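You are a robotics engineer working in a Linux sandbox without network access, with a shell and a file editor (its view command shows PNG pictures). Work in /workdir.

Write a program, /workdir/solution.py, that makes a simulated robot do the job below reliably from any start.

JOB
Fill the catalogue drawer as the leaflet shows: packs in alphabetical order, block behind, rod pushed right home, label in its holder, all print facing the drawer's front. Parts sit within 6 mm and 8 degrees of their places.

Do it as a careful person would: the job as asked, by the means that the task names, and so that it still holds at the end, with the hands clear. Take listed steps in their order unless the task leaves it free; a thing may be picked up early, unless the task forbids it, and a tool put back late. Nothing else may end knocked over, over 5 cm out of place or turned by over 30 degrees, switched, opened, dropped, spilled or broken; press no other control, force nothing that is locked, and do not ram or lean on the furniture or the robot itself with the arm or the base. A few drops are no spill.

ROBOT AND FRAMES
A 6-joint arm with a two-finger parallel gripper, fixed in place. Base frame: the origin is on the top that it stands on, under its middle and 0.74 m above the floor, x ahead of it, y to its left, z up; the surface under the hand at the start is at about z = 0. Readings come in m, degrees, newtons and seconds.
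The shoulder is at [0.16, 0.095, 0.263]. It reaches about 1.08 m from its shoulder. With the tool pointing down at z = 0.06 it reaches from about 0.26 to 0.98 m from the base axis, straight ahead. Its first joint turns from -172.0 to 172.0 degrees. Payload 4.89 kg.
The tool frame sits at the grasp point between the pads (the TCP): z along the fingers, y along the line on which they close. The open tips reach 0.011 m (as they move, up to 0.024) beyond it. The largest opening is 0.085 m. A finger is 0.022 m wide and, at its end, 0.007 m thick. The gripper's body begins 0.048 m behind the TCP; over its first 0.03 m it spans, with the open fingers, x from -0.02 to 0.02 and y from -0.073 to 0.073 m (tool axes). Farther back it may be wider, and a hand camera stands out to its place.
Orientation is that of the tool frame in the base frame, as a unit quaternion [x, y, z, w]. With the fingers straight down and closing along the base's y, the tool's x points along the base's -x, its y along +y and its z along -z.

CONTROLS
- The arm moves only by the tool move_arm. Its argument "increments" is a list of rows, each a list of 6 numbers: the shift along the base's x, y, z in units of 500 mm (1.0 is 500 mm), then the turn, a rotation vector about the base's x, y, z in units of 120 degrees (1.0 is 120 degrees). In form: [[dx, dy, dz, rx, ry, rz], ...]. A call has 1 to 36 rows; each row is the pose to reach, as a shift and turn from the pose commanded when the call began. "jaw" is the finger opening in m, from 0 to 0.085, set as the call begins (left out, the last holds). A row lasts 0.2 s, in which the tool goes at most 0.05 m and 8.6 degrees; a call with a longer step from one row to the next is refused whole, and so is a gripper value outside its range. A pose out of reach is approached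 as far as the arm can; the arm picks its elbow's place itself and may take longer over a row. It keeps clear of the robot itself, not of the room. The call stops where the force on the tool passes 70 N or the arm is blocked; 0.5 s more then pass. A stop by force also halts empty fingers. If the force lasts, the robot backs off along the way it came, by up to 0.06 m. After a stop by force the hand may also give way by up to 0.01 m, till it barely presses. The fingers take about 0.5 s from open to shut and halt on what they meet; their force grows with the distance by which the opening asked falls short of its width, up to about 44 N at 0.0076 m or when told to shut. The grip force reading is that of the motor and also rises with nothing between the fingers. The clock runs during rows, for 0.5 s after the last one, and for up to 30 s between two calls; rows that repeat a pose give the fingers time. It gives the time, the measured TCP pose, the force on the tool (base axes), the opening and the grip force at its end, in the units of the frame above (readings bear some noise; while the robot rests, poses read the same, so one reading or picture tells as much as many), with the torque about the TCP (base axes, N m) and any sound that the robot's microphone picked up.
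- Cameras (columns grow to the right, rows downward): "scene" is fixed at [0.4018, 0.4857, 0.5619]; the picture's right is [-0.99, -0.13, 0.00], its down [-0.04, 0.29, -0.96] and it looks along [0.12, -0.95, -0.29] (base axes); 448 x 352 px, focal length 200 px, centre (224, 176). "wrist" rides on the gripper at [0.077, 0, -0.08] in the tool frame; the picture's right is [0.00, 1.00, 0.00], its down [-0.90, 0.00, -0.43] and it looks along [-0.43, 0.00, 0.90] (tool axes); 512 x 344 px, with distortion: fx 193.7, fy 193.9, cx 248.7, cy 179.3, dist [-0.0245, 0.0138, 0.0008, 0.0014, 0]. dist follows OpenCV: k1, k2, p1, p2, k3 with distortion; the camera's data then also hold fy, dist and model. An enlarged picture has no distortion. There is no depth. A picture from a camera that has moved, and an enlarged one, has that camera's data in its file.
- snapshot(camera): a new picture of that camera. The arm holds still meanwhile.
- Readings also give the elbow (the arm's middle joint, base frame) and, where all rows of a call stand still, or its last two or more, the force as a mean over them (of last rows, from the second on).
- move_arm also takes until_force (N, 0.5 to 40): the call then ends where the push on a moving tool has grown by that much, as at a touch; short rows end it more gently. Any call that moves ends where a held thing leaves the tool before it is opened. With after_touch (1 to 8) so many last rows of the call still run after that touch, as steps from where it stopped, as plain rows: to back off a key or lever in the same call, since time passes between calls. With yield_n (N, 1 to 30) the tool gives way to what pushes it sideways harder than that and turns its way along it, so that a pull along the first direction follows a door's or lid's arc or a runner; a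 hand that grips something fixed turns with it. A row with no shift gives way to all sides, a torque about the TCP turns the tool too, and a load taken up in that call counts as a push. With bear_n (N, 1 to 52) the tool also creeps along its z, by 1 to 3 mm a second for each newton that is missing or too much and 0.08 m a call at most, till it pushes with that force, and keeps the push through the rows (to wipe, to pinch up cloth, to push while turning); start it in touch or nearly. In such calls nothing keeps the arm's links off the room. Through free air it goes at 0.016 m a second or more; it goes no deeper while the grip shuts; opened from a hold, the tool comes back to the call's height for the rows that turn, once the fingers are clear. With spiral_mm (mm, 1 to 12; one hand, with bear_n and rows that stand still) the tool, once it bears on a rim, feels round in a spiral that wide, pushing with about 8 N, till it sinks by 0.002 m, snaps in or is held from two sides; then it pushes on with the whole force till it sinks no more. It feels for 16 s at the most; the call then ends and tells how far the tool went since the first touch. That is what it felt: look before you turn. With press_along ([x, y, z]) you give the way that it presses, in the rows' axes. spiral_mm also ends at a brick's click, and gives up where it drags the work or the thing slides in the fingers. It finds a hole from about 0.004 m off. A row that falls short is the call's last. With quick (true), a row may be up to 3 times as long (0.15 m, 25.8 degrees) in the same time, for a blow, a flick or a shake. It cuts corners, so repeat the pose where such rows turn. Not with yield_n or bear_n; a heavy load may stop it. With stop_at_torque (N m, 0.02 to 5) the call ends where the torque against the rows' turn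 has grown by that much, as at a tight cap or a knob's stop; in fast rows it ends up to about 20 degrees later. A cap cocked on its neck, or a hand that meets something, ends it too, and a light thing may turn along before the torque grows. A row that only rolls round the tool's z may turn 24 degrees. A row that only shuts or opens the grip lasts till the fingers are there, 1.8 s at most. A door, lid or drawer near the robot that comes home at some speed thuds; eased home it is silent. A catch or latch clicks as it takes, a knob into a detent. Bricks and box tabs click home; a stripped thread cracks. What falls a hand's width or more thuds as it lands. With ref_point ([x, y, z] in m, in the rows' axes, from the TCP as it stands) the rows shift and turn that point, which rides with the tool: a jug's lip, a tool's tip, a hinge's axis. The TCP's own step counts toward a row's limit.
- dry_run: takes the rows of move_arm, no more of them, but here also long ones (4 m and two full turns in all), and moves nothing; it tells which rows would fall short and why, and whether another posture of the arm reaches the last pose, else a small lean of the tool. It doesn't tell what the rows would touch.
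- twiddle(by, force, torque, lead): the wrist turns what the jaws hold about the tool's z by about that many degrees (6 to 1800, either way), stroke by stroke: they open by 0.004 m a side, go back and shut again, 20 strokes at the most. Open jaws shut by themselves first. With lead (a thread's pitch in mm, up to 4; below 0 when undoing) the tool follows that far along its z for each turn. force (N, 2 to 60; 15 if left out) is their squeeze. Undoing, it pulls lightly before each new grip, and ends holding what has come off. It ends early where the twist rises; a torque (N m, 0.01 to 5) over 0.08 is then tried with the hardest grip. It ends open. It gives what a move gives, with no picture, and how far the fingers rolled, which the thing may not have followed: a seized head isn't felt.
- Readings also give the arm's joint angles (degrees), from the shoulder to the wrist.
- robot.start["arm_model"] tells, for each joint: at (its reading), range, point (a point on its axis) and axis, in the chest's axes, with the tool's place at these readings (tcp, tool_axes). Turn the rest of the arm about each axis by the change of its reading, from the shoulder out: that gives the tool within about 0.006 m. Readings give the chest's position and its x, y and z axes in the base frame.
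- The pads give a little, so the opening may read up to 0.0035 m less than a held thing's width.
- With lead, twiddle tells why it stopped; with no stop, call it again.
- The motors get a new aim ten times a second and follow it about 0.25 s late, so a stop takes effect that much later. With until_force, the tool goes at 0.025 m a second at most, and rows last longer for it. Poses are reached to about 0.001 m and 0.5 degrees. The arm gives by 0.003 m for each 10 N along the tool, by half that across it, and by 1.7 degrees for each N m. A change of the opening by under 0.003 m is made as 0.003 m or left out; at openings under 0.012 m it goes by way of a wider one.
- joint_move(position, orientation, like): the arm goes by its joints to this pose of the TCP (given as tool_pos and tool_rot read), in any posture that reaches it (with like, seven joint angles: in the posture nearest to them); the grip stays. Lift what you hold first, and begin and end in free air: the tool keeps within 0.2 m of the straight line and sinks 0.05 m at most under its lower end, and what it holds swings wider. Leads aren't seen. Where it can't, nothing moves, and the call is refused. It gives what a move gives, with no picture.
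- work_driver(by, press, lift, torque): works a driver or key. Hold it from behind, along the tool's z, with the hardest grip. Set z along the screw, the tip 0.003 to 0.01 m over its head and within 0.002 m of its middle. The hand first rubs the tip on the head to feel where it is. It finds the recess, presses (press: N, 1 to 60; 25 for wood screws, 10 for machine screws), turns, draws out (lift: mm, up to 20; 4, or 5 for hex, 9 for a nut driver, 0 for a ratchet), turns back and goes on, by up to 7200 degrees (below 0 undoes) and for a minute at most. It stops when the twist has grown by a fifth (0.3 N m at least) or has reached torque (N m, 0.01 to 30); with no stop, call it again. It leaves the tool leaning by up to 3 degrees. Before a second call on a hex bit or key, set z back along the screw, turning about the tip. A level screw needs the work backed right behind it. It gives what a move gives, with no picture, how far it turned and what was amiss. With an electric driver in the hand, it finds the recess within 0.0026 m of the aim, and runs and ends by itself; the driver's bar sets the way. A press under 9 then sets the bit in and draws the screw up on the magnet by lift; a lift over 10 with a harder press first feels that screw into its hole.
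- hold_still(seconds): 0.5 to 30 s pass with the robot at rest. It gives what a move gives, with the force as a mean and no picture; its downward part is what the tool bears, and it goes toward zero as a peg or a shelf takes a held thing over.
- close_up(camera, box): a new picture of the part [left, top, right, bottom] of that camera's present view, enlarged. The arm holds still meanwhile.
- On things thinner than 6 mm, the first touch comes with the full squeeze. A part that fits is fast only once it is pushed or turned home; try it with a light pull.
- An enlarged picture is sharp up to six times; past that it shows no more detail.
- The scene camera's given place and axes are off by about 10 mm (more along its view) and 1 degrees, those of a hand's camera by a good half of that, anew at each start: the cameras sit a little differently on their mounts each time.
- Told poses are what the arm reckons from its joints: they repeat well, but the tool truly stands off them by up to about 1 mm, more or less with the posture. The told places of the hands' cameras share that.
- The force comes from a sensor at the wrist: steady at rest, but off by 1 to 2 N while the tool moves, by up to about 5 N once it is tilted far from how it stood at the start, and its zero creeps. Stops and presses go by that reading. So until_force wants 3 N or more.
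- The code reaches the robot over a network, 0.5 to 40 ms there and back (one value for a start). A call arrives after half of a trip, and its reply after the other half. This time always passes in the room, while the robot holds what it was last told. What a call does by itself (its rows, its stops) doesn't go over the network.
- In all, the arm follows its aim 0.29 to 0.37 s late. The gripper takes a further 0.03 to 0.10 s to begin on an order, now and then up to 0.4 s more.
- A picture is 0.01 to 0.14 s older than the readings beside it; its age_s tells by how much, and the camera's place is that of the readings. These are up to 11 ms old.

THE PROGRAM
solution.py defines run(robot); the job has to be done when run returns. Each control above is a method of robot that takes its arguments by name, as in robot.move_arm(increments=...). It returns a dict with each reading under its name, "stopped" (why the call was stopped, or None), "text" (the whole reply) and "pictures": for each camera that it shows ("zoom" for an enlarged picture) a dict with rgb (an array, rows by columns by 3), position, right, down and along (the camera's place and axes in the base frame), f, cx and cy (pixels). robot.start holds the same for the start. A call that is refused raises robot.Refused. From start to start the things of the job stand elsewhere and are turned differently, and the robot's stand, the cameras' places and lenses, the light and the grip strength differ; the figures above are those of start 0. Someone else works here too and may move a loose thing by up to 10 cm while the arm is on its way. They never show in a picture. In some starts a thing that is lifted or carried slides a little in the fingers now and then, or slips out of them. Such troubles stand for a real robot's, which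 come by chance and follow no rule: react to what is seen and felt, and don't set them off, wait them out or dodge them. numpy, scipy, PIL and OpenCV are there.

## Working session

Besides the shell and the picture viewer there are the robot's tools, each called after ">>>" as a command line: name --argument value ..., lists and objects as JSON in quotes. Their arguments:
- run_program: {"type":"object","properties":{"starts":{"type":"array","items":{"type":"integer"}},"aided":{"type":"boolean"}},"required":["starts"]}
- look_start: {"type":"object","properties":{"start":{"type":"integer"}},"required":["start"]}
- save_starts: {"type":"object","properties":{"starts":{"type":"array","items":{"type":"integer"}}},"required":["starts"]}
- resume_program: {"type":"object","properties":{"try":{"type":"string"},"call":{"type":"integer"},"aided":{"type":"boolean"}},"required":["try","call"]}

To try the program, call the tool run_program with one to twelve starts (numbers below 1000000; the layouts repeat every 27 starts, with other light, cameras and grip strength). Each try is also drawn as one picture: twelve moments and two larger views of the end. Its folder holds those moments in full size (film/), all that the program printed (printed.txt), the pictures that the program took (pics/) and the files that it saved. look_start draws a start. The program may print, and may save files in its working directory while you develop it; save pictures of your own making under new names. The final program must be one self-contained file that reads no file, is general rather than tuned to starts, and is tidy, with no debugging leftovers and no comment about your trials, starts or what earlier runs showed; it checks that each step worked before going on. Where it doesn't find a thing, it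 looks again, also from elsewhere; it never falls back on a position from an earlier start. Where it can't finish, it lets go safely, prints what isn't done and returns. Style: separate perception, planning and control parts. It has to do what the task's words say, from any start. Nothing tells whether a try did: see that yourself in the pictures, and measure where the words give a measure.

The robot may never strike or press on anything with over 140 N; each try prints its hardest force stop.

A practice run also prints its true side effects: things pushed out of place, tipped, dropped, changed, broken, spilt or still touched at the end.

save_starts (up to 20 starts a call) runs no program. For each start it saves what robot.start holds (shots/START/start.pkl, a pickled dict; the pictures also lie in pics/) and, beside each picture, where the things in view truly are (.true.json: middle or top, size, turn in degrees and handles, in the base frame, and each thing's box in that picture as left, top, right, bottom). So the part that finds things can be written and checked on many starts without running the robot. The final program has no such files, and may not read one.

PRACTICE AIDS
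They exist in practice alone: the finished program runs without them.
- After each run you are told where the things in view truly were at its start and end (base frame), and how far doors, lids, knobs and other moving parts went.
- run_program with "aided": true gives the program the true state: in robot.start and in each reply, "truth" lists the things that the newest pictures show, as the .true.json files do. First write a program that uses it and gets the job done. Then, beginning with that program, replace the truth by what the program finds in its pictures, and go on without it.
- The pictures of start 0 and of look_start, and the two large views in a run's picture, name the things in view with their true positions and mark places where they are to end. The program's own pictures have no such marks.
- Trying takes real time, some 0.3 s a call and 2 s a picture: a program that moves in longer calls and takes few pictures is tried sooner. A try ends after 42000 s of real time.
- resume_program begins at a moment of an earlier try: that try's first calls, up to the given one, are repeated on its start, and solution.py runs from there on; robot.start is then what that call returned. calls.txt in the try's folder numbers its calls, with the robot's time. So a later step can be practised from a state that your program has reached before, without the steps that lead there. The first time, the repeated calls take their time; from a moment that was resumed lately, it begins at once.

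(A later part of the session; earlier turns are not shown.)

```bash
cd /workdir && cat src/d_plan.py
```

```text
# ============================================================================
# Planning
# ============================================================================

CRUISE = 0.115  # height at which the hand and its load pass over everything loose
OPEN = 0.085


class Kinematics:
    """Closed-form kinematics of the arm, elbow up; sizes are taken from its model."""

    def __init__(self, start):
        model = start["arm_model"]
        point = np.array(model["point"]) + start["chest position"]
        tcp = np.array(model["tcp"]) + start["chest position"]
        side = np.array(model["axis"][1])
        in_plane = np.eye(3) - np.outer(side, side)
        self.shoulder = point[0]
        self.upper = np.linalg.norm(in_plane @ (point[3] - point[1]))
        self.fore = np.linalg.norm(in_plane @ (point[4] - point[3]))
        self.offset = side @ (point[5] - point[0])
        self.wrist = abs((tcp - point[5]) @ model["axis"][5])
        self.hand = abs((tcp - point[5]) @ model["axis"][6])
        limits = np.delete(np.array(model["range"]), 2, axis=0)
        self.low = np.maximum(limits[:, 0] + 2.0, [-180, -180, 14, -180, 20, -180])
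        self.high = np.minimum(limits[:, 1] - 2.0, [180, 180, 180, 280, 160, 180])

    def joints(self, pose, strict=True):
        """Joint angles that give this tool pose; if there are none, None (strict) or the nearest."""
        centre = pose[:3, 3] - self.hand * pose[:3, 2] - self.shoulder
        radius = max(np.hypot(centre[0], centre[1]), self.offset)
        swing = bearing(centre) - np.degrees(np.arcsin(self.offset / radius))
        m = (turn("z", -swing) @ pose @ DOWN)[:3, :3]
        pitch = np.arctan2(m[0, 2], m[2, 2])
        out = np.sqrt(radius ** 2 - self.offset ** 2) - self.wrist * np.cos(pitch)
        high = centre[2] + self.wrist * np.sin(pitch)
        cosine = (out ** 2 + high ** 2 - self.upper ** 2 - self.fore ** 2) / (2 * self.upper * self.fore)
        if strict and (cosine >= 1 or radius < self.offset + 0.04):
            return None
        cosine = np.clip(cosine, -1, 1)
        elbow = np.arccos(cosine)
        lift = np.arctan2(out, high) - np.arctan2(self.fore * np.sin(elbow), self.upper + self.fore * cosine)
        angles = np.degrees([0, lift, elbow, lift + elbow - pitch, np.pi / 2 + np.arcsin(np.clip(m[1, 2], -1, 1)),
                             -np.arctan2(m[1, 0], m[1, 1])])
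        angles[0] = swing
        return angles if not strict or np.all((angles >= self.low) & (angles <= self.high)) else None

    def chain(self, angles):
        """The tool pose, and the places of the elbow and the three wrist joints."""
        swing, lift, elbow, bend, tilt, roll = angles
        at_elbow = frame(position=self.shoulder) @ turn("z", swing) @ turn("y", lift) @ shift(z=self.upper)
        first = at_elbow @ turn("y", elbow) @ shift(z=self.fore) @ turn("y", -bend)
        second = first @ shift(y=self.offset)
        third = second @ shift(x=self.wrist)
        tool = third @ turn("x", 90 - tilt) @ turn("z", -roll) @ DOWN @ shift(z=self.hand)
        return tool, np.array([link[:3, 3] for link in (at_elbow, first, second, third)])

    def pose(self, angles):
        return self.chain(angles)[0]


@functools.lru_cache(64)
def hand_balls(gap):
    """Balls (x, y, z, radius) in the tool frame that outline the gripper and its camera."""
    half, tip = gap / 2 / MM, tip_reach(gap) / MM
    finger = [(11, out, up) for out in (0, 7) for up in (0, 9, 18, 28)]
    finger += [(7, 14.5, up) for up in (8, 18, 30)] + [(19.5, 3, 38), (19.5, 18, 40), (19.5, 33, 48), (19.5, 10, 55)]
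    balls = [(x, side * (half + out), tip - up, 0) for wide, out, up in finger
             for x in (-wide, 0, wide) for side in (-1, 1)]
    balls += [(0, y, -68, 23) for y in (-52, -26, 0, 26, 52)] + [(0, y, -95, 25) for y in (-48, 48)]
    balls += [(-38, 0, -88, 23), (83, 0, -92, 20), (55, 0, -112, 22)]
    return np.array(balls + [(0, 0, z, 46) for z in (-115, -150, -190)]) * MM


def lowest(pose, balls):
    return (apply(pose, balls[:, :3])[:, 2] - balls[:, 3]).min()


class Room:
    """The free space for the arm, at one finger opening and perhaps with a thing in the hand."""

    def __init__(self, world, kinematics, gap, held=None, in_hand=None, ignore=()):
        self.kinematics, self.balls = kinematics, hand_balls(gap)
        self.fingers = len(self.balls)
        if held is not None:
            load = np.c_[apply(in_hand, held.shape.points), np.abs(held.shape.radii)]
            self.balls = np.vstack([self.balls, load[::1 + len(load) // 110]])
        solids = world.solids(held, *ignore) + world.bounds()
        self.backs = np.array([inverse(pose @ frame(position=box.mean(0))) for pose, boxes in solids for box in boxes])
        self.halves = np.vstack([(boxes[:, 1] - boxes[:, 0]) / 2 for _, boxes in solids])

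    def distances(self, points):
        """From each point to the nearest box."""
        beyond = np.abs(self.backs[:, :3, :3] @ points.T + self.backs[:, :3, 3:]) - self.halves[..., None]
        return (np.sqrt((beyond.clip(0) ** 2).sum(1)) + beyond.max(1).clip(None, 0)).min(0)

    def lowest(self, pose):
        return lowest(pose, self.balls)

    def clearance(self, pose):
        """The least gap of hand, load and arm at this tool pose; below zero if it cannot be taken."""
        angles = self.kinematics.joints(pose)
        if angles is None:
            return -1.0
        elbow, first, second, third = self.kinematics.chain(angles)[1]
        links = np.vstack([np.linspace(elbow, first, 7), second, third])
        hand, radii = apply(pose, self.balls[:, :3]), self.balls[:, 3]
        upper_arm = np.linspace(self.kinematics.shoulder, elbow, 8) + second - first
        to_self = np.linalg.norm(hand[:, None] - upper_arm, axis=2).min(1) - radii - 0.08
        return min((self.distances(hand) - radii).min(), to_self.min(),
                   self.distances(np.vstack([links, upper_arm[4:]])).min() - 0.078,
                   (hand[:, 2] - radii)[:self.fingers].min(), links[:, 2].min() - 0.09)

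    def along(self, *poses):
        """The least clearance on straight lines through these poses."""
        least = min(self.clearance(pose) for pose in poses)
        for first, second in zip(poses, poses[1:]):
            for share in np.linspace(0, 1, 2 + int(apart(first, second)[0] / 0.012))[1:-1]:
                if least < 0:
                    return least
                least = min(least, self.clearance(blend(first, second, share)))
        return least

    def way_out(self, pose, margin=MM, height=CRUISE):
        """Poses that lead from this one up to cruising height, or None."""
        if self.clearance(pose) < margin:
            return None
        rise = max(height + 0.006 - self.lowest(pose), 0.02)
        outward = unit((pose[:3, 3] - self.kinematics.shoulder) * (1, 1, 0))
        backward = -pose[:3, 2] * (1, 1, 0)
        for first, aside in ((0, rise * backward), (0, 0 * outward), (0, -0.08 * outward), (0, 0.08 * outward),
                             (0.7, 0.08 * outward), (0.7, 0.15 * outward), (0.7, 0.15 * backward)):
            offsets = [0.015 * UP, 0.025 * UP + first * aside] if first else [0.015 * UP]
            way = [frame(position=offset) @ pose for offset in (*offsets, rise * UP + aside)]
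            if self.clearance(way[-1]) > 0.008 and self.along(pose, *way) >= margin:
                return way
        return None

    def route(self, start, goal):
        """Poses of a free way between two poses at cruising height, or None."""
        ends = [self.kinematics.joints(start, strict=False), self.kinematics.joints(goal)]
        if ends[1] is None:
            return None
        slack = [(pose, min(self.clearance(pose), self.lowest(pose) - CRUISE + 0.02) - 3 * MM) for pose in (start, goal)]

        def free(pose):
            margin = min(0.015, *(gap + 0.1 * apart(pose, end)[0] for end, gap in slack))
            return min(self.clearance(pose), self.lowest(pose) - CRUISE + 0.02) > margin

        def leg(first, second):
            poses = [self.kinematics.pose(angles) for angles in
                     np.linspace(first, second, 3 + int(np.abs((second - first) * (1, 1, 1, 0.5, 0.5, 0.3)).max() / 1.5))]
            return poses if all(free(pose) for pose in poses[::5] + poses) else None

        def detours():
            yield []
            for height in (0.04, 0.1, 0.2):
                yield [self.kinematics.joints(shift(z=height) @ self.kinematics.pose(np.mean(ends, axis=0)))]
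                yield [self.kinematics.joints(shift(z=height) @ pose) for pose in (start, goal)]
            tucked = [np.array([end[0], 5, 88, 93, 90, end[5]]) for end in ends]
            yield tucked
            generator = np.random.default_rng(0)
            for _ in range(150):
                yield [end + (high - end) * generator.uniform(-0.2, 1.2, 6) + generator.normal(0, 6, 6)
                       for end, high in zip(ends, tucked)]

        for vias in detours():
            if all(via is not None for via in vias):
                stops = [ends[0], *vias, ends[1]]
                legs = list(itertools.takewhile(bool, map(leg, stops, stops[1:])))
                if len(legs) == len(vias) + 1:
                    return [pose for poses in legs for pose in poses[1:]]
        return None


class Grip:
    """A way to hold a thing: the tool's pose on it, and the width between the pads.

    The fingers come down tilted about their closing line and rolled about the thing's length.
    A thing with a foot (y, z from the seat) rocks on it into line with rolled pads as they shut.
    """

    def __init__(self, seat, width, depth, tilt=0, roll=0, spare=0.016, cost=0.0, foot=None):
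        edge, below = foot or (0, 0)
        sway = below * np.sin(np.radians(abs(roll)))
        level = seat @ turn("y", tilt) @ DOWN @ shift(z=depth + 0.7 * sway - tip_reach(width))
        self.approach = about(seat @ shift(0, -np.sign(roll) * edge, -below), turn("x", roll)) @ level
        self.hold = level if foot else self.approach
        self.width, self.roll = width, roll
        self.opening = min(width + spare + 2 * sway, OPEN)
        self.cost = cost + abs(tilt) / 15 + abs(roll) / (3 if foot else 15) + (spare < 0.012)

    def in_hand(self, tool, pose):
        """How a thing sits in the tool frame once the pads, shut on it at these poses, have centred it."""
        return from_twist(to_twist(inverse(tool) @ pose @ self.approach) * (1, 0, 1, 0, 1, 0)) @ inverse(self.hold)

    def suits(self, pose):
        """Whether the fingers point well down, and the hand clears the table, when the thing has this pose."""
        tool = pose @ self.approach
        return tool[2, 2] < -0.48 and lowest(tool, hand_balls(self.opening)) > MM


def sides(x, z, headings=(0, 180)):
    """Seats for a grip at a point of a thing, with the camera on either side."""
    return [shift(x, 0, z) @ turn("z", heading) for heading in headings]


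def pack_grips():
    return [Grip(seat, PACK_THICKNESS, (12 - abs(tilt) / 10) * MM, tilt, roll, spare, foot=(0.012, PACK_HEIGHT))
            for seat in sides(0, PACK_HEIGHT) for tilt in (0, 10, -10, 20, -20, 30, -30)
            for roll in (0, 6, -6, 12, -12, 18, -18) for spare in (0.018, 0.008)]


def block_grips():
    return [Grip(seat, width, 15 * MM, tilt, roll, cost=cost, foot=(0.012, BLOCK_HEIGHT))
            for headings, width, cost, rolls in (((0, 180), 18 * MM, 0, (0, 8, -8)), ((90, 270), 32 * MM, 1, [0]))
            for seat in sides(0, BLOCK_HEIGHT, headings) for tilt in (0, 12, -12, 24, -24) for roll in rolls]


def follower_grips():
    """Deep on the block's handle, to move it along the drawer."""
    return [Grip(seat, 18 * MM, (18 - abs(tilt) / 5) * MM, tilt, spare=0.012)
            for seat in sides(0, BLOCK_HEIGHT) for tilt in (0, 12, -12, 24, -24)]


def label_grips():
    return [Grip(seat, 2 * MM, (10 - abs(tilt) / 10) * MM, tilt, roll, foot=(0, LABEL_HEIGHT))
            for seat in sides(0, LABEL_HEIGHT) for tilt in (0, 10, -10, 20, -20, 30, -30) for roll in (0, 4, -4, 8, -8)]


def rod_grips():
    """For threading: near the middle, with the camera over the point."""
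    return [Grip(*sides(x, 0, [180]), 5 * MM, 3.3 * MM + deeper - abs(tilt) * 0.2 * MM, tilt, roll, cost=-200 * deeper)
            for x, tilt in ((0, 0), (-0.008, 10)) for roll in (0, 12, -12, 24, -24) for deeper in (0, 4 * MM)]


def knob_grips():
    """The hand leans back, so that the camera clears the drawer."""
    return [Grip(*sides(-0.09, 0, [heading]), 16 * MM, 2 * MM, tilt)
            for heading, tilt in ((180, 15), (180, 25), (0, 0), (0, -10), (0, -20))]


def drawer_grips():
    """On the front's top, beside the label and across from the first tab."""
    return [Grip(shift(y=INNER_FRONT / 2) @ seat, INNER_FRONT, (11 - abs(tilt) / 5) * MM, tilt, spare=0.012)
            for seat in sides(0.05, FRONT_HEIGHT) for tilt in (0, 15, -15)]


def shifting_grips(world, thing):
    """Grips for carrying a thing that lies awkwardly. One at a slant can also turn it by a quarter."""
    slants = (0, 20, -20, 35, -35, 45, -45, 58, -58)
    if thing is world.rod:
        return [Grip(seat, 5 * MM, depth * MM - 11 * MM * np.tan(np.radians(abs(tilt))), tilt, roll, spare,
                     cost=20 * abs(x + 0.03) - depth / 2)
                for x in (-0.06, -0.03, 0, 0.03) for seat in sides(x, 0) for depth in (3, 5, 7) for tilt in slants
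                for roll, spare in ((0, 0.016), (10, 0.007), (-10, 0.007), (24, 0.016), (-24, 0.016))]
    if thing is world.block:
        return [Grip(seat, width, MM, tilt, cost=-abs(tilt) / 15 + abs(abs(tilt) - 45) / 30)
                for headings, width in (((0, 180), 18 * MM), ((90, 270), 32 * MM))
                for seat in sides(0, 0.08, headings) for tilt in (*slants, 75, -75, 90, -90, 110, -110)]
    if thing not in world.packs:
        return []
    grips, middle = [], shift(z=PACK_HEIGHT / 2)
    for angle, aside, seat in itertools.product(range(0, 360, 15), (0, -0.03, 0.03), sides(0, 0)):
        ray = turn("y", angle) @ shift(x=aside)
        inside = apply(ray, np.outer(np.arange(75) * MM, UP))
        reach = np.flatnonzero((np.abs(inside) < (0.0625, 1, PACK_HEIGHT / 2)).all(1))[-1] * MM
        grips.append(Grip(middle @ ray @ shift(z=reach) @ seat, PACK_THICKNESS, 0.02, cost=20 * abs(aside)))
    for x, face, seat, tilt in itertools.product((0, -0.02, 0.02, -0.045, 0.045), (90, -90), sides(0, 0), slants):
        grip = Grip(shift(x) @ middle @ turn("x", face) @ seat, PACK_HEIGHT, MM, tilt, cost=20 * abs(x))
        hangs_down = apply(inverse(grip.hold), thing.shape.corners)[:, 2].min() > -0.04
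        if hangs_down and abs(grip.hold[0, 3] - tab_place(world.packs.index(thing))) > 0.031:
            grips.append(grip)
    return grips


def slot(rank):
    """Where the pack of this rank, or after them the block, stands in the drawer."""
    return shift(0, INNER_FRONT + (12.8 + 24.8 * rank) * MM, FLOOR)


def rod_at(inserted, droop=0):
    """The rod in the drawer's frame, with this length of it past the front's face; its knob may hang down."""
    hole = shift(0, INNER_FRONT / 2, HOLE_HEIGHT) @ turn("x", droop)
    return hole @ shift(y=inserted - ROD_HALF - INNER_FRONT / 2) @ turn("z", 90)


ROD_STARTED, ROD_THREADED, ROD_HOME = 47 * MM, 152 * MM, 2 * ROD_HALF - KNOB_LENGTH
DROOP = 3.5  # of a rod that is only started in its hole
LABEL_PLACE = shift(0, HOLDER_MIDDLE, HOLDER_SEAT)


def pack_course(rank):
    """A pack goes in leaning back on its heel, which leaves room for the finger before it."""
    leaning, room = slot(rank) @ about(shift(y=PACK_THICKNESS / 2), turn("x", -12)), (17 - rank) * MM
    return [shift(0, back, up) @ leaning for back, up in ((room + 0.003, CRUISE), (room, 0.003), (0, 0.003), (0, 0.001))]


def block_course():
    """The block comes down over the back wall, which is lower than the packs, and then moves up to them."""
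    return [shift(0, back, up) @ slot(5) for back, up in ((0.014, CRUISE), (0.014, 0.06), (0.0008, 0.057), (0.0008, 0.001))]


def rod_course():
    """The rod is first held over the drawer, from where the camera sees both."""
    return [shift(z=up) @ rod_at(inserted) for inserted, up in
            ((0.1, CRUISE + 0.02), (-0.035, CRUISE), (-0.035, 0), (-0.005, 0), (ROD_STARTED, 0))]


def knob_course():
    return [rod_at(ROD_STARTED - 8 * MM, DROOP), rod_at(ROD_STARTED), rod_at(ROD_THREADED)]


def label_course():
    return [shift(z=up) @ LABEL_PLACE for up in (0.058, 0.04, 0.0125)]


def press_courses():
    """Tool poses that press the label down with the shut fingertips."""
    return [[shift(0, -0.006, HOLDER_SEAT + LABEL_HEIGHT + up) @ turn("z", heading) @ DOWN @ shift(z=-tip_reach(0))
             for up in (0.035, 0.0005)] for heading in (0, 180, 90, 270)]


def push_courses():
    """Tool poses that push the knob with the shut fingertips' edge; the hand leans back to pass under the pull."""
    edges = [turn("x", 25) @ shift(y=-11 * MM) @ turn("z", heading) @ DOWN @ shift(z=-tip_reach(0)) for heading in (-90, 90)]
    return [[shift(0, inserted - 2 * ROD_HALF, HOLE_HEIGHT - 0.5 * MM) @ edge
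             for inserted in (ROD_THREADED - 0.012, ROD_HOME + 4 * MM)] for edge in edges]


def trials(across, other, weight):
    """Pairs of offsets (given in mm) at which to feel for an opening, the likeliest first."""
    return np.array(sorted(itertools.product(across, other), key=lambda pair: np.hypot(weight * pair[0], pair[1]))) * MM


class Planner:
    """Chooses views, grips and places that the arm can take."""

    def __init__(self, world, kinematics):
        self.world, self.kinematics = world, kinematics

    def room(self, gap, held=None, in_hand=None, ignore=()):
        return Room(self.world, self.kinematics, gap, held, in_hand, ignore)

    def travel(self, start, goal):
        """A measure of how far the joints turn."""
        first, second = self.kinematics.joints(start, strict=False), self.kinematics.joints(goal)
        return np.inf if second is None else np.abs(second - first) @ (1, 1, 1, 1, 1, 0.5) / 200

    def lookout(self, heading):
        """A high pose from which the camera overlooks the table in this direction."""
        return (shift(*self.kinematics.shoulder[:2]) @ turn("z", heading) @ shift(0.46, 0, 0.46)
                @ turn("y", -9) @ turn("z", -90) @ DOWN @ turn("y", 8))

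    def view(self, room, start, mount, target, screens, wanted=UP, distance=0.27, heading=None):
        """A tool pose from which the camera sees the target, as nearly as may be from the wanted side."""
        options = []
        ways = [unit(wanted), UP] + [(turn("z", round_) @ turn("y", lean))[:3, 2]
                                     for lean in (15, 30, 45) for round_ in range(0, 360, 30)]
        for way, extra in itertools.product(ways, (0, 0.06, 0.14)):
            eye = target + way * (distance + extra)
            if hidden(target[None], eye, screens)[0]:
                continue
            tipped = from_twist(np.r_[eye, unit(np.cross(UP, way)) * np.arccos(min(way[2], 1))])
            for spin in range(0, 360, 30):
                pose = tipped @ turn("z", spin) @ DOWN @ turn("y", 8) @ frame(position=-mount[:3, 3])
                cost = 6 * np.linalg.norm(way - ways[0]) + 10 * extra
                cost += self.travel(start, pose) + (0 if heading is None else abs(wrap(spin - heading)) / 30)
                options.append((cost, pose))
        for _, pose in sorted(options, key=lambda option: option[0]):
            if room.lowest(pose) > CRUISE and room.clearance(pose) > 0.02:
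                return pose
        raise Setback("there is no place to look from")

    def pick(self, thing, pose, grip):
        """The ways (empty, loaded) out from this grip on the thing at this pose, or None."""
        tool = pose @ grip.approach
        if self.kinematics.joints(tool) is None:
            return None
        now, thing.pose = thing.pose, pose
        room, thing.pose = self.room(grip.opening), now
        empty = room.way_out(tool, height=max(CRUISE, apply(pose, thing.shape.corners)[:, 2].max() + 0.02))
        if empty is None:
            return None
        raised = shift(z=0.012) @ tool
        loaded = self.room(grip.width, thing, inverse(grip.hold)).way_out(raised, -2 * MM)
        return loaded and (empty, [raised, *loaded])

    def delivers(self, thing, grip, course):
        """Whether the thing, held so, can follow its course in the drawer's frame."""
        world = self.world
        poses = [world.drawer.pose @ step @ grip.hold for step in course]
        room = self.room(grip.width, thing, inverse(grip.hold), world.with_(world.drawer))
        return (room.along(*poses) > 0.004 and
                self.room(grip.width, ignore=[thing]).clearance(poses[-1]) > -2 * MM)

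    def choose_grip(self, start, thing, pose, grips, serves):
        """The handiest grip that can be taken at this pose and that serves the purpose, or None."""
        for grip in sorted(grips, key=lambda grip: grip.cost + self.travel(start, pose @ grip.approach)):
            if self.pick(thing, pose, grip) and serves(grip):
                return grip
        return None

    def push(self, thing, courses):
        """Tool poses for the first of these courses that the shut fingers can take, from cruising height on, or None."""
        room = self.room(0, ignore=[thing])
        for course in courses:
            poses = [self.world.drawer.pose @ step for step in course]
            way = room.along(*poses) > -2 * MM and room.way_out(poses[0])
            if way:
                return way[::-1] + poses
        return None

    def can_deliver(self, thing, grips, course):
        return any(self.delivers(thing, grip, course) for grip in plainest(grips, 12) if not grip.roll)

    def detour(self, thing, serving):
        """Grips and a spot that bring the thing a step nearer to being taken with a serving grip, or None."""
        grips, onward = shifting_grips(self.world, thing), serving
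        takeable = functools.cache(lambda grip: self.pick(thing, thing.pose, grip))

        def steepest(choice, *poses):
            steep = [grip for grip in choice if all(grip.suits(pose) for pose in poses)]
            return sorted(steep, key=lambda grip: grip.cost + 8 * max((pose @ grip.hold)[2, 2] for pose in poses))

        for stances in (thing.stances[-1:], ON_END, FLAT) if thing.fallen else (thing.stances[-1:],):
            for stance in stances:
                usable = list(itertools.islice(filter(takeable, steepest(grips, thing.pose, stance)), 6))
                next_grips = steepest(onward, stance)[:6]
                for spot in itertools.islice(self.spots(thing, [stance], 0.035), 2500 if usable else 0):
                    fitting = [grip for grip in usable if self.pick(thing, spot, grip)]
                    if fitting and any(self.pick(thing, spot, grip) for grip in next_grips):
                        return fitting, spot
            onward = [grip for grip in grips if any((pose @ grip.hold)[2, 2] < -0.7 for pose in thing.stances + stances)]
        return None

    def can_thread(self):
        rod = self.world.rod
        return (self.can_deliver(rod, knob_grips(), knob_course()) and
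                self.can_deliver(rod, rod_grips(), rod_course()) and bool(self.push(rod, push_courses())))

    def slide(self, spot):
        """A grip and the drawer's poses for sliding it over the table to this spot, or None."""
        drawer, group = self.world.drawer, self.world.with_(self.world.drawer)
        middle = frame(position=drawer.shape.middle)
        poses = [blend(drawer.pose @ middle, spot @ middle, share) @ inverse(middle) for share in np.linspace(0, 1, 16)]
        for grip in sorted(drawer_grips(), key=lambda grip: grip.cost):
            tools = [pose @ grip.hold for pose in poses]
            if self.room(grip.width, drawer, inverse(grip.hold), group).along(*tools) > 4 * MM:
                rolls = [self.kinematics.joints(tool)[5] for tool in tools]
                if np.abs(np.diff(rolls)).max() < 90:
                    return grip, poses
        return None

    def handy_spot(self, is_handy):
        """The nearest spot to which the drawer can be slid and where this test holds."""
        drawer, now = self.world.drawer, self.world.drawer.pose
        for spot in self.spots(drawer, drawer.stances, 0.05):
            self.world.put(drawer, spot)
            handy = is_handy()
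            self.world.put(drawer, now)
            if handy and self.slide(spot):
                return spot
        raise Setback("there is no room to work at the drawer", drawer)

    def spots(self, thing, stances, margin):
        """Free poses on the table for the thing, the least move first; all lie where things have been seen."""
        others = self.room(0, ignore=self.world.with_(thing) if thing is self.world.drawer else [thing])
        hull = cv2.convexHull(np.float32(self.world.table))
        centred = [shift(*-apply(stance, thing.shape.middle)[:2]) @ stance for stance in stances]
        outline = thing.shape.points[::1 + len(thing.shape.points) // 120]
        middle, facing = thing.middle[:2], bearing(thing.pose[:3, 0])
        steps = itertools.product(np.arange(-12, 13) * 0.03, np.arange(-12, 13) * 0.03, range(-180, 180, 15))
        for x, y, angle in sorted(steps, key=lambda step: np.hypot(*step[:2]) + abs(step[2]) / 1000):
            place = middle + (x, y)
            for stance in centred if cv2.pointPolygonTest(hull, tuple(place), True) > -0.02 else ():
                spot = shift(*place) @ turn("z", facing + angle) @ stance
                if others.distances(apply(spot, outline)).min() > margin:
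                    yield spot


def plainest(grips, count=4):
    return sorted(grips, key=lambda grip: grip.cost)[:count]
```

```bash
cd /workdir && cat src/e_control.py
```

```text
# ============================================================================
# Control
# ============================================================================

def paced(poses, speed):
    """Rows that run through the poses, in runs short enough for one call that start and end gently."""
    lengths = np.array([apart(*pair) for pair in zip(poses, poses[1:])]) / (0.2 * speed, 7.5)
    clock = np.r_[0, np.cumsum(lengths.max(1) + 1e-9)]
    runs = int(max(clock[-1] / 32, lengths[:, 1].sum() / 21)) + 1
    count = int(np.ceil(clock[-1] / runs)) + 2
    paces = np.minimum(np.minimum(np.arange(1, count + 1), np.arange(count, 0, -1)), 3)
    for run_ in range(runs):
        places = np.interp((run_ + np.cumsum(paces) / paces.sum()) * clock[-1] / runs, clock, range(len(poses)))
        yield [blend(poses[int(place)], poses[min(int(place) + 1, len(poses) - 1)], place % 1) for place in places]


class Arm:
    """Sends the robot its moves, and keeps the pose last commanded and the last readings."""

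    def __init__(self, robot, planner):
        self.robot, self.planner = robot, planner
        self.held = self.in_hand = self.grip = None
        self.read(robot.start)
        self.aim = self.pose

    def read(self, reply):
        self.pose = frame(Rotation.from_quat(reply["tool_rot"]).as_matrix(), reply["tool_pos"])
        self.gap, self.force = reply["finger_gap"], np.array(reply["force"])
        if self.held:
            self.held.pose = self.pose @ self.in_hand

    def send(self, rows, **options):
        """One call of the robot. Returns why it was stopped, or None."""
        back = self.aim[:3, :3].T
        reply = self.robot.move_arm(increments=[
            [*((row[:3, 3] - self.aim[:3, 3]) / 0.5).tolist(),
             *(Rotation.from_matrix(row[:3, :3] @ back).as_rotvec(degrees=True) / 120).tolist()] for row in rows],
            **options)
        self.read(reply)
        if "bear_n" in options or reply["stopped"] and "measured" in reply["stopped"]:
            self.aim = self.pose
        elif reply["stopped"]:
            passed = [blend(first, second, share) for first, second in zip([self.aim, *rows], rows)
                      for share in np.linspace(0, 1, 12)]
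            self.aim = min(passed, key=lambda pose: apart(pose, self.pose)[0])
        else:
            self.aim = rows[-1]
        distance, angle = apart(self.aim, self.pose)
        if distance > 3 * MM or angle > 2:
            log('SHORT', round(distance, 4), round(angle, 1), self.planner.kinematics.joints(self.aim, False), reply['joint angles'], reply['text'][:300].replace(chr(10), '|'))  #DEV
            if np.linalg.norm(self.force) < 6:
                self.aim = self.pose
            return reply["stopped"] or "the arm fell short"
        return reply["stopped"]

    def follow(self, legs, speed, **options):
        """Runs through each leg, a list of poses, without a halt. Returns why it was stopped, or None."""
        calls, last = [[]], self.aim
        for leg in legs:
            for rows in paced([last, *leg], speed):
                if calls[-1] and (len(calls[-1]) + len(rows) > 36 or apart(calls[-1][0], rows[-1])[1] > 60):
                    calls.append([])
                calls[-1] += rows
            last = leg[-1]
        for rows in calls:
            stopped = self.send(rows, **options)
            if self.held and self.gap < 0.45 * self.grip.width:
                lost, self.held = self.held, None
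                lost.pose = None
                raise Setback(f"the {lost.name} slipped out of the fingers", lost)
            if stopped:
                return stopped
        return None

    def move(self, poses, speed=0.22, **options):
        """Along straight lines from pose to pose."""
        stopped = self.follow([[pose] for pose in poses], speed, **options)
        if stopped:
            raise Setback(stopped)

    def feel(self, poses, force=5, speed=0.025):
        """Moves slowly. Returns whether something was touched on the way."""
        return bool(self.follow([[pose] for pose in poses], speed, until_force=force))

    def rub(self, axes, reaches):
        """Bears down lightly and slides about in a figure of eight, this far along these two axes."""
        rows = [frame(position=axes @ (np.sin([2 * angle, angle]) * reaches)) @ self.aim
                for angle in np.linspace(0, 2 * np.pi, 21)[1:]]
        self.send(rows, bear_n=4, press_along=[0, 0, -1])

    def set_jaw(self, opening):
        self.send([self.aim] * 3, jaw=float(np.clip(opening, 0, OPEN)))

    def room(self):
        return self.planner.room(self.gap, self.held, self.in_hand)

    def rise(self):
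        """Up to cruising height."""
        room = self.room()
        lack = CRUISE - room.lowest(self.aim)
        if lack > 0.004:
            margin = min(room.clearance(self.aim), 0) - 2 * MM
            self.move(room.way_out(self.aim, margin) or [shift(z=lack) @ self.aim], 0.1)

    def spread(self):
        """Opens empty fingers fully, clear of the table, so that they leave the view free."""
        if not self.held and self.gap < OPEN - 0.005:
            self.rise()
            self.set_jaw(OPEN)

    def go(self, pose):
        """By a free way to a pose at cruising height."""
        self.rise()
        route = self.room().route(self.aim, pose)
        if route is None:
            raise Setback("the arm finds no free way")
        stopped = self.follow([route], 0.22)
        if stopped:
            raise Setback(stopped)
        if len(route) > 6:
            self.aim = blend(self.aim, self.pose, 0.25)

    def settle(self, pose, point, backing):
        """Brings a point of the tool frame closely to its place, coming from the backing side each time."""
        aim = pose
        for _ in range(5):
            self.move([frame(position=backing) @ aim, aim], 0.02)
            miss = apply(pose, point) - apply(self.pose, point)
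            miss -= unit(backing) * (miss @ unit(backing))
            if np.linalg.norm(miss) < 0.3 * MM:
                break
            aim = frame(position=0.9 * miss) @ aim


class Scout:
    """Points the hand camera at things and keeps their poses in the world up to date."""

    def __init__(self, robot, world, planner, arm):
        self.robot, self.world, self.planner, self.arm = robot, world, planner, arm
        self.lens = Lens(robot.start["pictures"]["wrist"], arm.pose)
        self.wide, self.fingers = [], None

    def shoot(self, points=None):
        """The camera's whole view, or a close-up that holds these points."""
        if points is None:
            picture = self.robot.snapshot(camera="wrist")["pictures"]["wrist"]
        else:
            box = self.lens.window(self.arm.pose, points)
            picture = self.robot.close_up(camera="wrist", box=box)["pictures"]["zoom"]
        shot = Shot(picture, self.lens, self.arm.pose, self.arm.gap)
        self.lens.mounts.append(inverse(shot.tool) @ shot.told)
        return shot

    def face(self, thing, pose, focus=None, **wishes):
        """A close-up of the thing, thought to have this pose, from a place chosen for it."""
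        self.arm.spread()
        target = apply(pose, thing.shape.middle if focus is None else focus)
        target[2] = max(target[2], 0.025)
        screens = [solid for solid in self.world.solids(self.arm.held, *self.world.with_(thing))
                   if not hidden(target[None], target + MM * UP, [solid])[0]]
        self.arm.go(self.planner.view(self.arm.room(), self.arm.aim, self.lens.mount, target, screens, **wishes))
        return self.shoot(apply(pose, thing.shape.corners))

    def sweep(self, offset=0):
        """Wide pictures of the whole table."""
        headings = np.arange(-78, 79 - offset, 26) + offset
        self.wide = []
        for heading in headings[::-1] if self.arm.pose[1, 3] > 0 else headings:
            self.arm.go(self.planner.lookout(heading))
            self.wide.append(self.shoot())

    def survey(self):
        """Finds the larger things, and roughly the camera's place on the hand."""
        world = self.world
        self.sweep()
        self.lens.learn_table(self.wide)
        self.fingers = self.shoot(apply(self.arm.pose, [(0, y, z) for y in (-0.062, 0.062) for z in (-0.02, 0.012)]))
        calibrate_on_fingers(self.fingers)
        for thing in (world.drawer, world.leaflet, *world.packs, world.block):
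            thing.pose = next(iter(find(self.wide, thing, world, thing.stances)), None)
            if world.drawer.pose is None:
                raise Setback("the drawer is not to be found")
        self.locate(world.drawer)

    def calibrate(self):
        """Finds the camera's true place on the hand from four views of the drawer."""
        drawer = self.world.drawer
        heading = bearing(-self.arm.pose[:3, 0])
        shots = [self.face(drawer, drawer.pose, heading=heading + spin, distance=distance)
                 for spin, distance in ((0, 0.21), (100, 0.4), (180, 0.21), (280, 0.4))]
        pose = calibrate_on_thing(self.fingers, shots, drawer.shape, drawer.pose, self.world.solids(drawer))
        if pose is None:
            raise Setback("the drawer did not stay in its place while it was looked at", drawer)
        drawer.pose = pose

    def find_small_things(self):
        world = self.world
        for thing in (world.rest, world.rod, world.stand, world.label):
            self.seek(thing, thing.stances)
        world.table = [thing.middle[:2] for thing in world.things if thing.pose is not None]

    def accept(self, thing, shot, found, enough):
        """Takes the best of the found poses for the thing's own, if the shot bears it out."""
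        (shape, solids), fits = self.world.figure(thing), []
        for _, pose, pivot in found[:3]:
            pose = refine([shot], shape, pose, pivot, [0.003, 0.003, 0.0001, 0.0005, 0.0005, 0.03], solids)
            fits += [(likeness([shot], shape, pose @ half, solids), pose @ half)
                     for half in (np.eye(4), *thing.lookalikes) if self.world.is_plausible(thing, pose @ half)]
        score, pose = max(fits, key=lambda fit: fit[0], default=(0, None))
        DEV['fits'] = fits  #DEV
        if score > enough:
            self.world.put(thing, pose)
        return score > enough

    def track(self, thing, shot=None):
        """Looks from here whether the thing is still about where it was; if so, updates its pose."""
        shot = shot or self.shoot(apply(thing.pose, thing.shape.corners))
        shape, solids = self.world.figure(thing)
        seed = (thing.pose, level_pivot(shape, thing.pose))
        return self.accept(thing, shot, search([shot], shape, [seed], on_table(0.014, 8), solids), thing.enough - 0.1)

    def confirm(self, thing, shot=None):
        if not self.track(thing, shot):
            raise Setback(f"the {thing.name} is not where it was", thing)

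    def seek(self, thing, stances):
        """Looks closely at each place where the wide pictures may show the thing."""
        world = self.world
        shape, solids = world.figure(thing)
        likely = find(self.wide, thing, world, stances)[:4]
        if thing.holder and thing.holder.pose is not None:
            likely.insert(0, thing.holder.pose @ thing.stances[0])
        for pose in likely:
            shot, place = self.face(thing, pose), apply(pose, thing.shape.middle)
            ground = 0 if thing is world.drawer else world.ground(place)
            if self.accept(thing, shot, search_round([shot], shape, place, stances, solids, ground), thing.enough):
                return True
        return False

    def locate(self, thing):
        """Finds the thing: where it was, else nearby, else anywhere on the table."""
        if thing.pose is not None and self.track(thing, self.face(thing, thing.pose)):
            return
        self.arm.spread()
        self.wide = [self.shoot()]
        for offset in (13, 0, None):
            if self.seek(thing, thing.stances + thing.fallen):
                return
            if offset is not None:
                self.sweep(offset)
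        raise Setback(f"the {thing.name} is not to be found", thing)

    def check_hand(self):
        """Measures how the held thing sits between the pads. Returns whether it was recognised there."""
        arm, thing = self.arm, self.arm.held
        points = apply(arm.in_hand, thing.shape.points)
        parts, slide, least = [points[:, 0] > -0.02], (0.012, 0.009, 0.25, 0.15), 0
        if thing is self.world.rod:
            parts = [side * thing.shape.points[:, 0] > 0.075 for side in (1, -1)]
            slide, least = (0.012, 0.001, 0.15, 0), 3 * MM
        shots = [self.shoot(apply(arm.pose, points[part])) for part in parts]
        score, in_hand = fit_in_hand(shots, thing.shape, arm.in_hand, slide)
        DEV['hand'] = score, shots, in_hand  #DEV
        if score > 0.25 and np.abs(apply(in_hand, thing.shape.points) - points).max() > least:
            arm.in_hand, thing.pose = in_hand, arm.pose @ in_hand
        return score > 0.25

    def check_print(self):
        """Sets the label's pose so that its printed side is where it is seen."""
        label = self.world.label
        for side in (-1, 1):
            shot = self.face(label, label.pose, wanted=label.pose[:3, :3] @ (0, side * 0.55, 1), distance=0.25)
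            self.confirm(label, shot)
            eye = unit(apply(inverse(label.pose), shot.eye[:3, 3]))
            if abs(eye[1]) > 0.12 and stripe_shows(shot, label.pose):
                label.pose = label.pose @ turn("z", 180 * (eye[1] > 0))
                return
        raise Setback("the label's print is not to be seen", label)

    def view_drawer(self, focus, wanted=UP):
        """Looks at this point of the drawer from the wanted side, both in the drawer's frame."""
        drawer = self.world.drawer
        self.confirm(drawer, self.face(drawer, drawer.pose, focus, wanted=drawer.pose[:3, :3] @ wanted))

    def measure(self, thing, place, spans, pivot=np.eye(4)):
        """From here: how the thing stands against its place in the drawer, or None if it is not near there."""
        expected, solids = self.world.drawer.pose @ place, self.world.solids(thing)
        shot = self.shoot(apply(expected, thing.shape.corners))
        pose = search([shot], thing.shape, [(expected, pivot)], spans, solids, steps=8)[0][1]
        pose = refine([shot], thing.shape, pose, pivot, np.array(spans) / 3 + 1e-4, solids)
        log('measure', thing.name, round(likeness([shot], thing.shape, pose, solids), 2), tw(inverse(expected) @ pose), rel(thing.name)); draw(shot, [(thing.shape, pose)], 'in', solids)  #DEV
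        if likeness([shot], thing.shape, pose, solids) < 0.2:
            return None
        thing.pose = pose
        return inverse(expected) @ pose
```

```bash
cd /workdir && cat src/f_job.py
```

```text
# ============================================================================
# The job
# ============================================================================

IN_SLOT = (0.004, 0.012, 0, 0, 0, 0.06)  # how far from its slot a part is looked for, as a twist


class Hands:
    """Picks things up, carries them and puts them down."""

    def __init__(self, world, planner, arm, scout):
        self.world, self.planner, self.arm, self.scout = world, planner, arm, scout

    def grasp(self, thing, grip, way):
        """Comes down this way and shuts the fingers on the thing."""
        arm = self.arm
        arm.move(way[:1], jaw=grip.opening)
        if arm.feel([*way, thing.pose @ grip.approach]):
            raise Setback(f"the fingers met something on the way to the {thing.name}", thing)
        arm.set_jaw(0)
        log('gripped', thing.name, arm.gap, arm.force)  #DEV
        if not max(0.45 * grip.width, grip.width - 4 * MM) < arm.gap < grip.width + 4 * MM:
            arm.set_jaw(grip.opening)
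            raise Setback(f"the fingers missed the {thing.name}", thing)

    def take(self, thing, grips, serves):
        """Picks the thing up. Returns False if none of the grips that serve can be taken."""
        arm, planner = self.arm, self.planner
        for _ in range(4):
            grip = planner.choose_grip(arm.aim, thing, thing.pose, grips, serves)
            if grip is None:
                return False
            planned = thing.pose
            arm.spread()
            arm.go(planner.pick(thing, planned, grip)[0][-1])
            self.scout.confirm(thing)
            ways = planner.pick(thing, thing.pose, grip)
            if ways and apart(planned, thing.pose)[1] < 20:
                self.grasp(thing, grip, ways[0][::-1])
                arm.held, arm.grip, arm.in_hand = thing, grip, grip.in_hand(arm.pose, thing.pose)
                arm.move(ways[1], 0.08)
                return True
        raise Setback(f"the {thing.name} cannot be reached", thing)

    def let_go(self, opening):
        self.arm.held = None
        self.arm.set_jaw(opening)

    def set_down(self, spot):
        arm, thing = self.arm, self.arm.held
        empty, loaded = self.planner.pick(thing, spot, arm.grip)
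        arm.go(loaded[-1])
        self.scout.check_hand()
        arm.feel([*loaded[::-1], spot @ inverse(arm.in_hand)])
        self.let_go(arm.grip.opening)
        thing.pose = spot
        arm.move(empty, 0.08)

    def put_aside(self):
        """Sets what is held down on the nearest free spot."""
        arm, thing = self.arm, self.arm.held
        stances = [shift(z=drop) @ stance for stance in thing.stances[-1:] + thing.fallen for drop in (0, 6 * MM)]
        for spot in self.planner.spots(thing, list(filter(arm.grip.suits, stances))[:1], 0.04):
            if self.planner.pick(thing, spot, arm.grip):
                self.set_down(spot)
                thing.pose = None
                return
        raise Setback(f"there is no room for the {thing.name}")

    def fetch(self, thing, grips, course):
        """Gets the thing into the hand so that it can follow its course, if need be by way of other spots."""
        serves = functools.cache(lambda grip: self.planner.delivers(thing, grip, course))
        for _ in range(5):
            if self.take(thing, [grip for grip in grips if grip.suits(thing.pose)], serves):
                return
            detour = self.planner.detour(thing, list(filter(serves, plainest(grips, 12))))
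            if detour is None:
                break
            fitting, spot = detour
            if self.take(thing, fitting, bool):
                self.set_down(spot)
        raise Setback(f"the {thing.name} cannot be picked up where it lies", thing)

    def take_hold(self, thing, grips):
        """Grips a part that sits in the drawer, without lifting it. Returns the grip."""
        arm = self.arm
        for grip in sorted(grips, key=lambda grip: grip.cost + self.planner.travel(arm.aim, thing.pose @ grip.hold)):
            way = self.planner.room(grip.opening, ignore=[thing]).way_out(thing.pose @ grip.approach, -MM)
            if way:
                arm.go(way[-1])
                self.grasp(thing, grip, way[::-1])
                return grip
        raise Setback(f"the {thing.name} cannot be reached", self.world.drawer)

    def push(self, thing, courses, force):
        """Pushes a part in the drawer to its stop with the shut fingers."""
        arm, poses = self.arm, self.planner.push(thing, courses)
        if poses is None:
            raise Setback(f"the {thing.name} cannot be reached", self.world.drawer)
        arm.go(poses[0])
        arm.set_jaw(0)
        if arm.feel(poses[:-1]):
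            raise Setback(f"the fingers met something on the way to the {thing.name}", self.world.drawer)
        arm.feel(poses[-1:], force, 0.008)
        log('pushed', arm.force @ self.world.drawer.pose[:3, :3], tw(inverse(poses[-1]) @ arm.pose))  #DEV
        arm.move(poses[-2::-1], 0.08)

    def feed(self, length, unloaded):
        """Moves the held rod on into the drawer, giving way to what presses it sideways."""
        arm, axes = self.arm, self.world.drawer.pose[:3, :3]
        start, offset = arm.aim, np.zeros(3)
        for offset[1] in np.linspace(0, length, 2 + int(length / 0.014))[1:]:
            stuck = arm.feel([frame(position=axes @ offset) @ start], 7, 0.012)
            load = (arm.force - unloaded) @ axes
            log('feed', load, offset * 1000)  #DEV
            offset += 0.3 * MM * (load - load.clip(-0.8, 0.8))
            if stuck:
                break

    def slide_drawer(self, spot):
        arm, drawer = self.arm, self.world.drawer
        plan = self.planner.slide(spot)
        if plan is None:
            raise Setback("there is no free way to slide the drawer", drawer)
        grip, poses = plan
        arm.spread()
        arm.go(shift(z=0.09) @ drawer.pose @ grip.approach)
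        self.scout.confirm(drawer)
        self.grasp(drawer, grip, [shift(z=0.03) @ drawer.pose @ grip.approach])
        stopped = arm.follow([[pose @ grip.hold for pose in poses[1:]]], 0.025)
        self.world.put(drawer, upright(arm.pose @ inverse(grip.hold)))
        self.let_go(grip.opening)
        arm.move([shift(z=0.09) @ arm.aim], 0.08)
        self.scout.confirm(drawer)
        if stopped:
            raise Setback(stopped, drawer)


class Job:
    """The leaflet's steps. Each checks its result and can be begun again after a setback."""

    def __init__(self, robot):
        self.robot, self.world = robot, World()
        self.planner = Planner(self.world, Kinematics(robot.start))
        self.arm = Arm(robot, self.planner)
        self.scout = Scout(robot, self.world, self.planner, self.arm)
        self.hands = Hands(self.world, self.planner, self.arm, self.scout)
        self.drawer_home = None

    def make_room(self, is_handy):
        """Slides the drawer to where the arm can work on it."""
        if not is_handy():
            if self.drawer_home is None:
                self.drawer_home = self.world.drawer.pose
            self.hands.slide_drawer(self.planner.handy_spot(is_handy))

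    def aimed(self, course):
        """The tool poses at which the held thing follows this course."""
        return [self.world.drawer.pose @ step @ inverse(self.arm.in_hand) for step in course]

    def check_hand(self):
        thing = self.arm.held
        if not self.scout.check_hand():
            self.hands.put_aside()
            raise Setback(f"the {thing.name} sat badly in the fingers", thing)

    def bring(self, thing, grips, course):
        """Holds the thing at the start of its course, and sees that the drawer is there."""
        if self.arm.held is not thing:
            self.make_room(lambda: self.planner.can_deliver(thing, grips, course))
            self.hands.fetch(thing, grips, course)
        self.arm.go(self.aimed(course)[0])
        self.scout.confirm(self.world.drawer)

    def stand_in_drawer(self, rank):
        """Files the pack of this rank, or after the packs the block."""
        arm, world = self.arm, self.world
        thing = [*world.packs, world.block][rank]
        grips, course = (block_grips(), block_course()) if thing is world.block else (pack_grips(), pack_course(rank))
        if arm.held or apart(thing.pose, world.drawer.pose @ slot(rank))[0] > 8 * MM:
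            self.bring(thing, grips, course)
            self.check_hand()
            poses = self.aimed(course)
            if arm.feel(poses) and apart(arm.pose, poses[-1])[0] > 4 * MM:
                arm.move(poses[:1], 0.05)
                raise Setback(f"the {thing.name} met something on its way in")
            self.hands.let_go(arm.grip.width + 4 * MM)
            thing.pose = world.drawer.pose @ slot(rank)
            arm.move([arm.aim @ shift(z=-0.035)], 0.03)
        self.scout.view_drawer(apply(slot(rank), thing.shape.middle))
        if self.scout.measure(thing, slot(rank), IN_SLOT) is None:
            raise Setback(f"the {thing.name} does not stand in its place", thing)
        world.filed.append(thing)

    def start_rod(self):
        """Puts the rod's point through the hole in the front."""
        arm, rod, drawer = self.arm, self.world.rod, self.world.drawer
        course = rod_course()
        if not arm.held:
            self.make_room(self.planner.can_thread)
        self.bring(rod, rod_grips(), course)
        arm.move(self.aimed(course)[1:2])
        if arm.feel(self.aimed(course)[2:3]):
            raise Setback("the rod met something before the drawer")
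        self.check_hand()
        before, axes = self.aimed(course)[3], drawer.pose[:3, :3]
        for across, up in trials((0, -3, 3), (0, -3, 3, -6, 6), 2.5):
            aside = shift(y=across) @ about(shift(z=0.018), turn("y", np.degrees(up / ROD_HALF)))
            arm.settle(before @ aside, apply(arm.in_hand, (ROD_HALF, 0, 0)), -4 * MM * axes[:, 1])
            outside, unloaded = arm.aim, arm.force
            log('settled', tw(inverse(drawer.pose @ course[3]) @ rod.pose))  #DEV
            if self.rod_enters(unloaded):
                self.hands.feed(ROD_STARTED - self.world.rod_depth, unloaded)
                self.hands.let_go(0.014)
                self.world.filed.append(rod)
                arm.move([frame(position=axes @ (0, -0.01, 0.03)) @ arm.aim], 0.03)
                return
            arm.move([outside], 0.02)
        arm.move(self.aimed(course)[2:3], 0.05)
        self.hands.put_aside()
        raise Setback("the rod does not find the hole", drawer, rod)

    def rod_enters(self, unloaded):
        """Pushes the rod at the front. It is in the hole if it goes on lightly, or holds against a light pull."""
        arm, world, forward = self.arm, self.world, self.world.drawer.pose[:3, 1]
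        arm.feel([frame(position=0.012 * forward) @ arm.aim], 3, 0.006)
        log('touch', world.rod_depth * 1000, (arm.force - unloaded) @ world.drawer.pose[:3, :3])  #DEV
        if world.rod_depth < 3.5 * MM:
            return False
        self.hands.feed(0.016 - world.rod_depth, unloaded)
        push = (unloaded - arm.force) @ forward
        arm.move([frame(position=-0.004 * forward) @ arm.aim], 0.01)
        log('pull', (arm.force - unloaded) @ world.drawer.pose[:3, :3])  #DEV
        return push < 2.5 or (arm.force - unloaded) @ forward > 1.2

    def see_rod(self):
        """How far the rod is seen to be in. While most of it is out, it hangs a little."""
        depth = self.world.rod_depth
        self.scout.view_drawer((0, (depth - ROD_HOME) / 2, HOLE_HEIGHT), (0.45 * (depth > 0.13), -0.15, 1))
        hole = shift(x=ROD_HALF - depth + INNER_FRONT / 2)
        place = rod_at(depth, DROOP * (depth < 0.12))
        if self.scout.measure(self.world.rod, place, [0.025, 0.001, 0, 0, 0, 0.05], hole) is None:
            raise Setback("the rod is not to be seen in its hole", self.world.drawer)
        return self.world.rod_depth

    def thread_rod(self):
        """Holds the rod level by its knob and feeds it through the packs into the block."""
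        arm, rod, drawer = self.arm, self.world.rod, self.world.drawer
        depth = self.see_rod()
        if depth > ROD_THREADED - 8 * MM:
            return
        grip = self.hands.take_hold(rod, [grip for grip in knob_grips() if self.planner.delivers(rod, grip, knob_course()[1:])])
        unloaded = arm.force
        arm.move([drawer.pose @ rod_at(depth) @ grip.hold], 0.01)
        self.hands.feed(ROD_THREADED + 2 * MM - depth, unloaded)
        rod.pose = arm.pose @ inverse(grip.hold)
        self.hands.let_go(grip.width + 8 * MM)
        arm.move([frame(position=-0.015 * drawer.pose[:3, 1]) @ arm.aim], 0.03)
        if self.see_rod() < ROD_THREADED - 8 * MM:
            raise Setback("the rod is stuck on its way through the packs")

    def push_rod(self):
        world = self.world
        self.hands.push(world.rod, push_courses(), 8)
        world.rod.pose = world.drawer.pose @ rod_at(ROD_HOME)
        if self.see_rod() < ROD_HOME - 1.5 * MM:
            raise Setback("the rod is not right home")

    def close_up_packs(self):
        """The rod takes the packs along; moving the block forward brings them back to their places."""
        arm, world, drawer = self.arm, self.world, self.world.drawer
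        for slack in np.array([1.5, 2.5, 3.5, 4.5]) * MM:
            self.scout.view_drawer(drawer.shape.middle)
            first, last = (self.scout.measure(world.packs[rank], slot(rank), IN_SLOT) for rank in (0, 4))
            if first is None or last is None:
                raise Setback("the packs are not to be seen in the drawer", drawer)
            if first[1, 3] < 4 * MM:
                return
            world.block.pose = drawer.pose @ slot(4) @ shift(y=last[1, 3] + PACK_THICKNESS)
            grip = self.hands.take_hold(world.block, follower_grips())
            arm.feel([frame(position=-(first[1, 3] + slack) * drawer.pose[:3, 1]) @ arm.aim], 9, 0.004)
            log('closed', arm.force @ drawer.pose[:3, :3], arm.gap)  #DEV
            self.hands.let_go(grip.opening)
            self.scout.view_drawer(drawer.shape.middle)
            self.push_rod()
        raise Setback("the packs stand too far back")

    def insert_label(self):
        arm, label, drawer = self.arm, self.world.label, self.world.drawer
        course = label_course()
        if not arm.held:
            self.scout.check_print()
        self.bring(label, label_grips(), course)
        over, inside = self.aimed(course)[1:]
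        axes = drawer.pose[:3, :2]
        for across, back in trials((0, -2.5, 2.5, -5, 5, -7.5, 7.5), (-1, -2.5), 0.7):
            aside = frame(position=axes @ (across, back))
            arm.move([aside @ over], 0.03)
            arm.feel([aside @ inside], 3, 0.006)
            for reach in np.array([2, 2.8, 1, 0]) * MM:
                log('inserted', tw(inverse(drawer.pose @ course[2]) @ label.pose), arm.force @ drawer.pose[:3, :3])  #DEV
                if arm.pose[2, 3] < inside[2, 3] + 13 * MM:
                    arm.feel([shift(z=inside[2, 3] - arm.aim[2, 3]) @ arm.aim], 5, 0.006)
                if arm.pose[2, 3] < inside[2, 3] + 8 * MM:
                    self.hands.let_go(0.01)
                    self.world.filed.append(label)
                    arm.move([shift(z=0.02) @ arm.aim], 0.03)
                    return
                arm.rub(axes, (reach, reach))
            arm.move([shift(z=over[2, 3] - arm.aim[2, 3]) @ arm.aim], 0.02)
        raise Setback("the label does not go into its holder", drawer)

    def seat_label(self):
        """Presses the label down if it has not slid down by itself."""
        label = self.world.label
        for _ in range(3):
            self.scout.view_drawer(apply(LABEL_PLACE, label.shape.middle), (0, -0.6, 1))
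            offset = self.scout.measure(label, shift(z=0.009) @ LABEL_PLACE, [0.002, 0, 0.012, 0, 0.05, 0])
            if offset is None:
                raise Setback("the label is not to be seen in its holder", self.world.drawer)
            if offset[2, 3] + 0.009 < 2.5 * MM:
                return
            self.hands.push(label, press_courses(), 8)
        raise Setback("the label does not go down in its holder")

    def restore_drawer(self):
        """Slides the drawer back to where it stood."""
        if self.drawer_home is not None:
            self.hands.slide_drawer(self.drawer_home)

    def inspect(self):
        world = self.world
        self.scout.view_drawer(world.drawer.shape.middle)
        for rank, thing in enumerate([*world.packs, world.block]):
            self.scout.measure(thing, slot(rank), IN_SLOT)

    def persist(self, step, *needed):
        """Carries a step out; after a setback, finds what is in doubt and tries again."""
        in_doubt = [thing for thing in needed if thing.pose is None]
        for attempts_left in range(7, -1, -1):
            try:
                while in_doubt:
                    if in_doubt[0] not in self.world.filed:
                        self.scout.locate(in_doubt[0])
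                    del in_doubt[0]
                return step()
            except Setback as setback:
                in_doubt += [thing for thing in setback.in_doubt if thing not in in_doubt]
                if not attempts_left:
                    raise

    def run(self):
        world = self.world
        self.persist(self.scout.survey)
        self.persist(self.scout.calibrate)
        self.persist(self.scout.find_small_things)
        for rank, thing in enumerate([*world.packs, world.block]):
            self.persist(functools.partial(self.stand_in_drawer, rank), thing)
        self.persist(self.start_rod, world.rod)
        self.persist(self.thread_rod)
        self.persist(self.push_rod)
        self.persist(self.close_up_packs)
        self.persist(self.insert_label, world.label)
        self.persist(self.seat_label)
        self.persist(self.restore_drawer)
        self.persist(self.inspect)


def run(robot):
    Job(robot).run()
```

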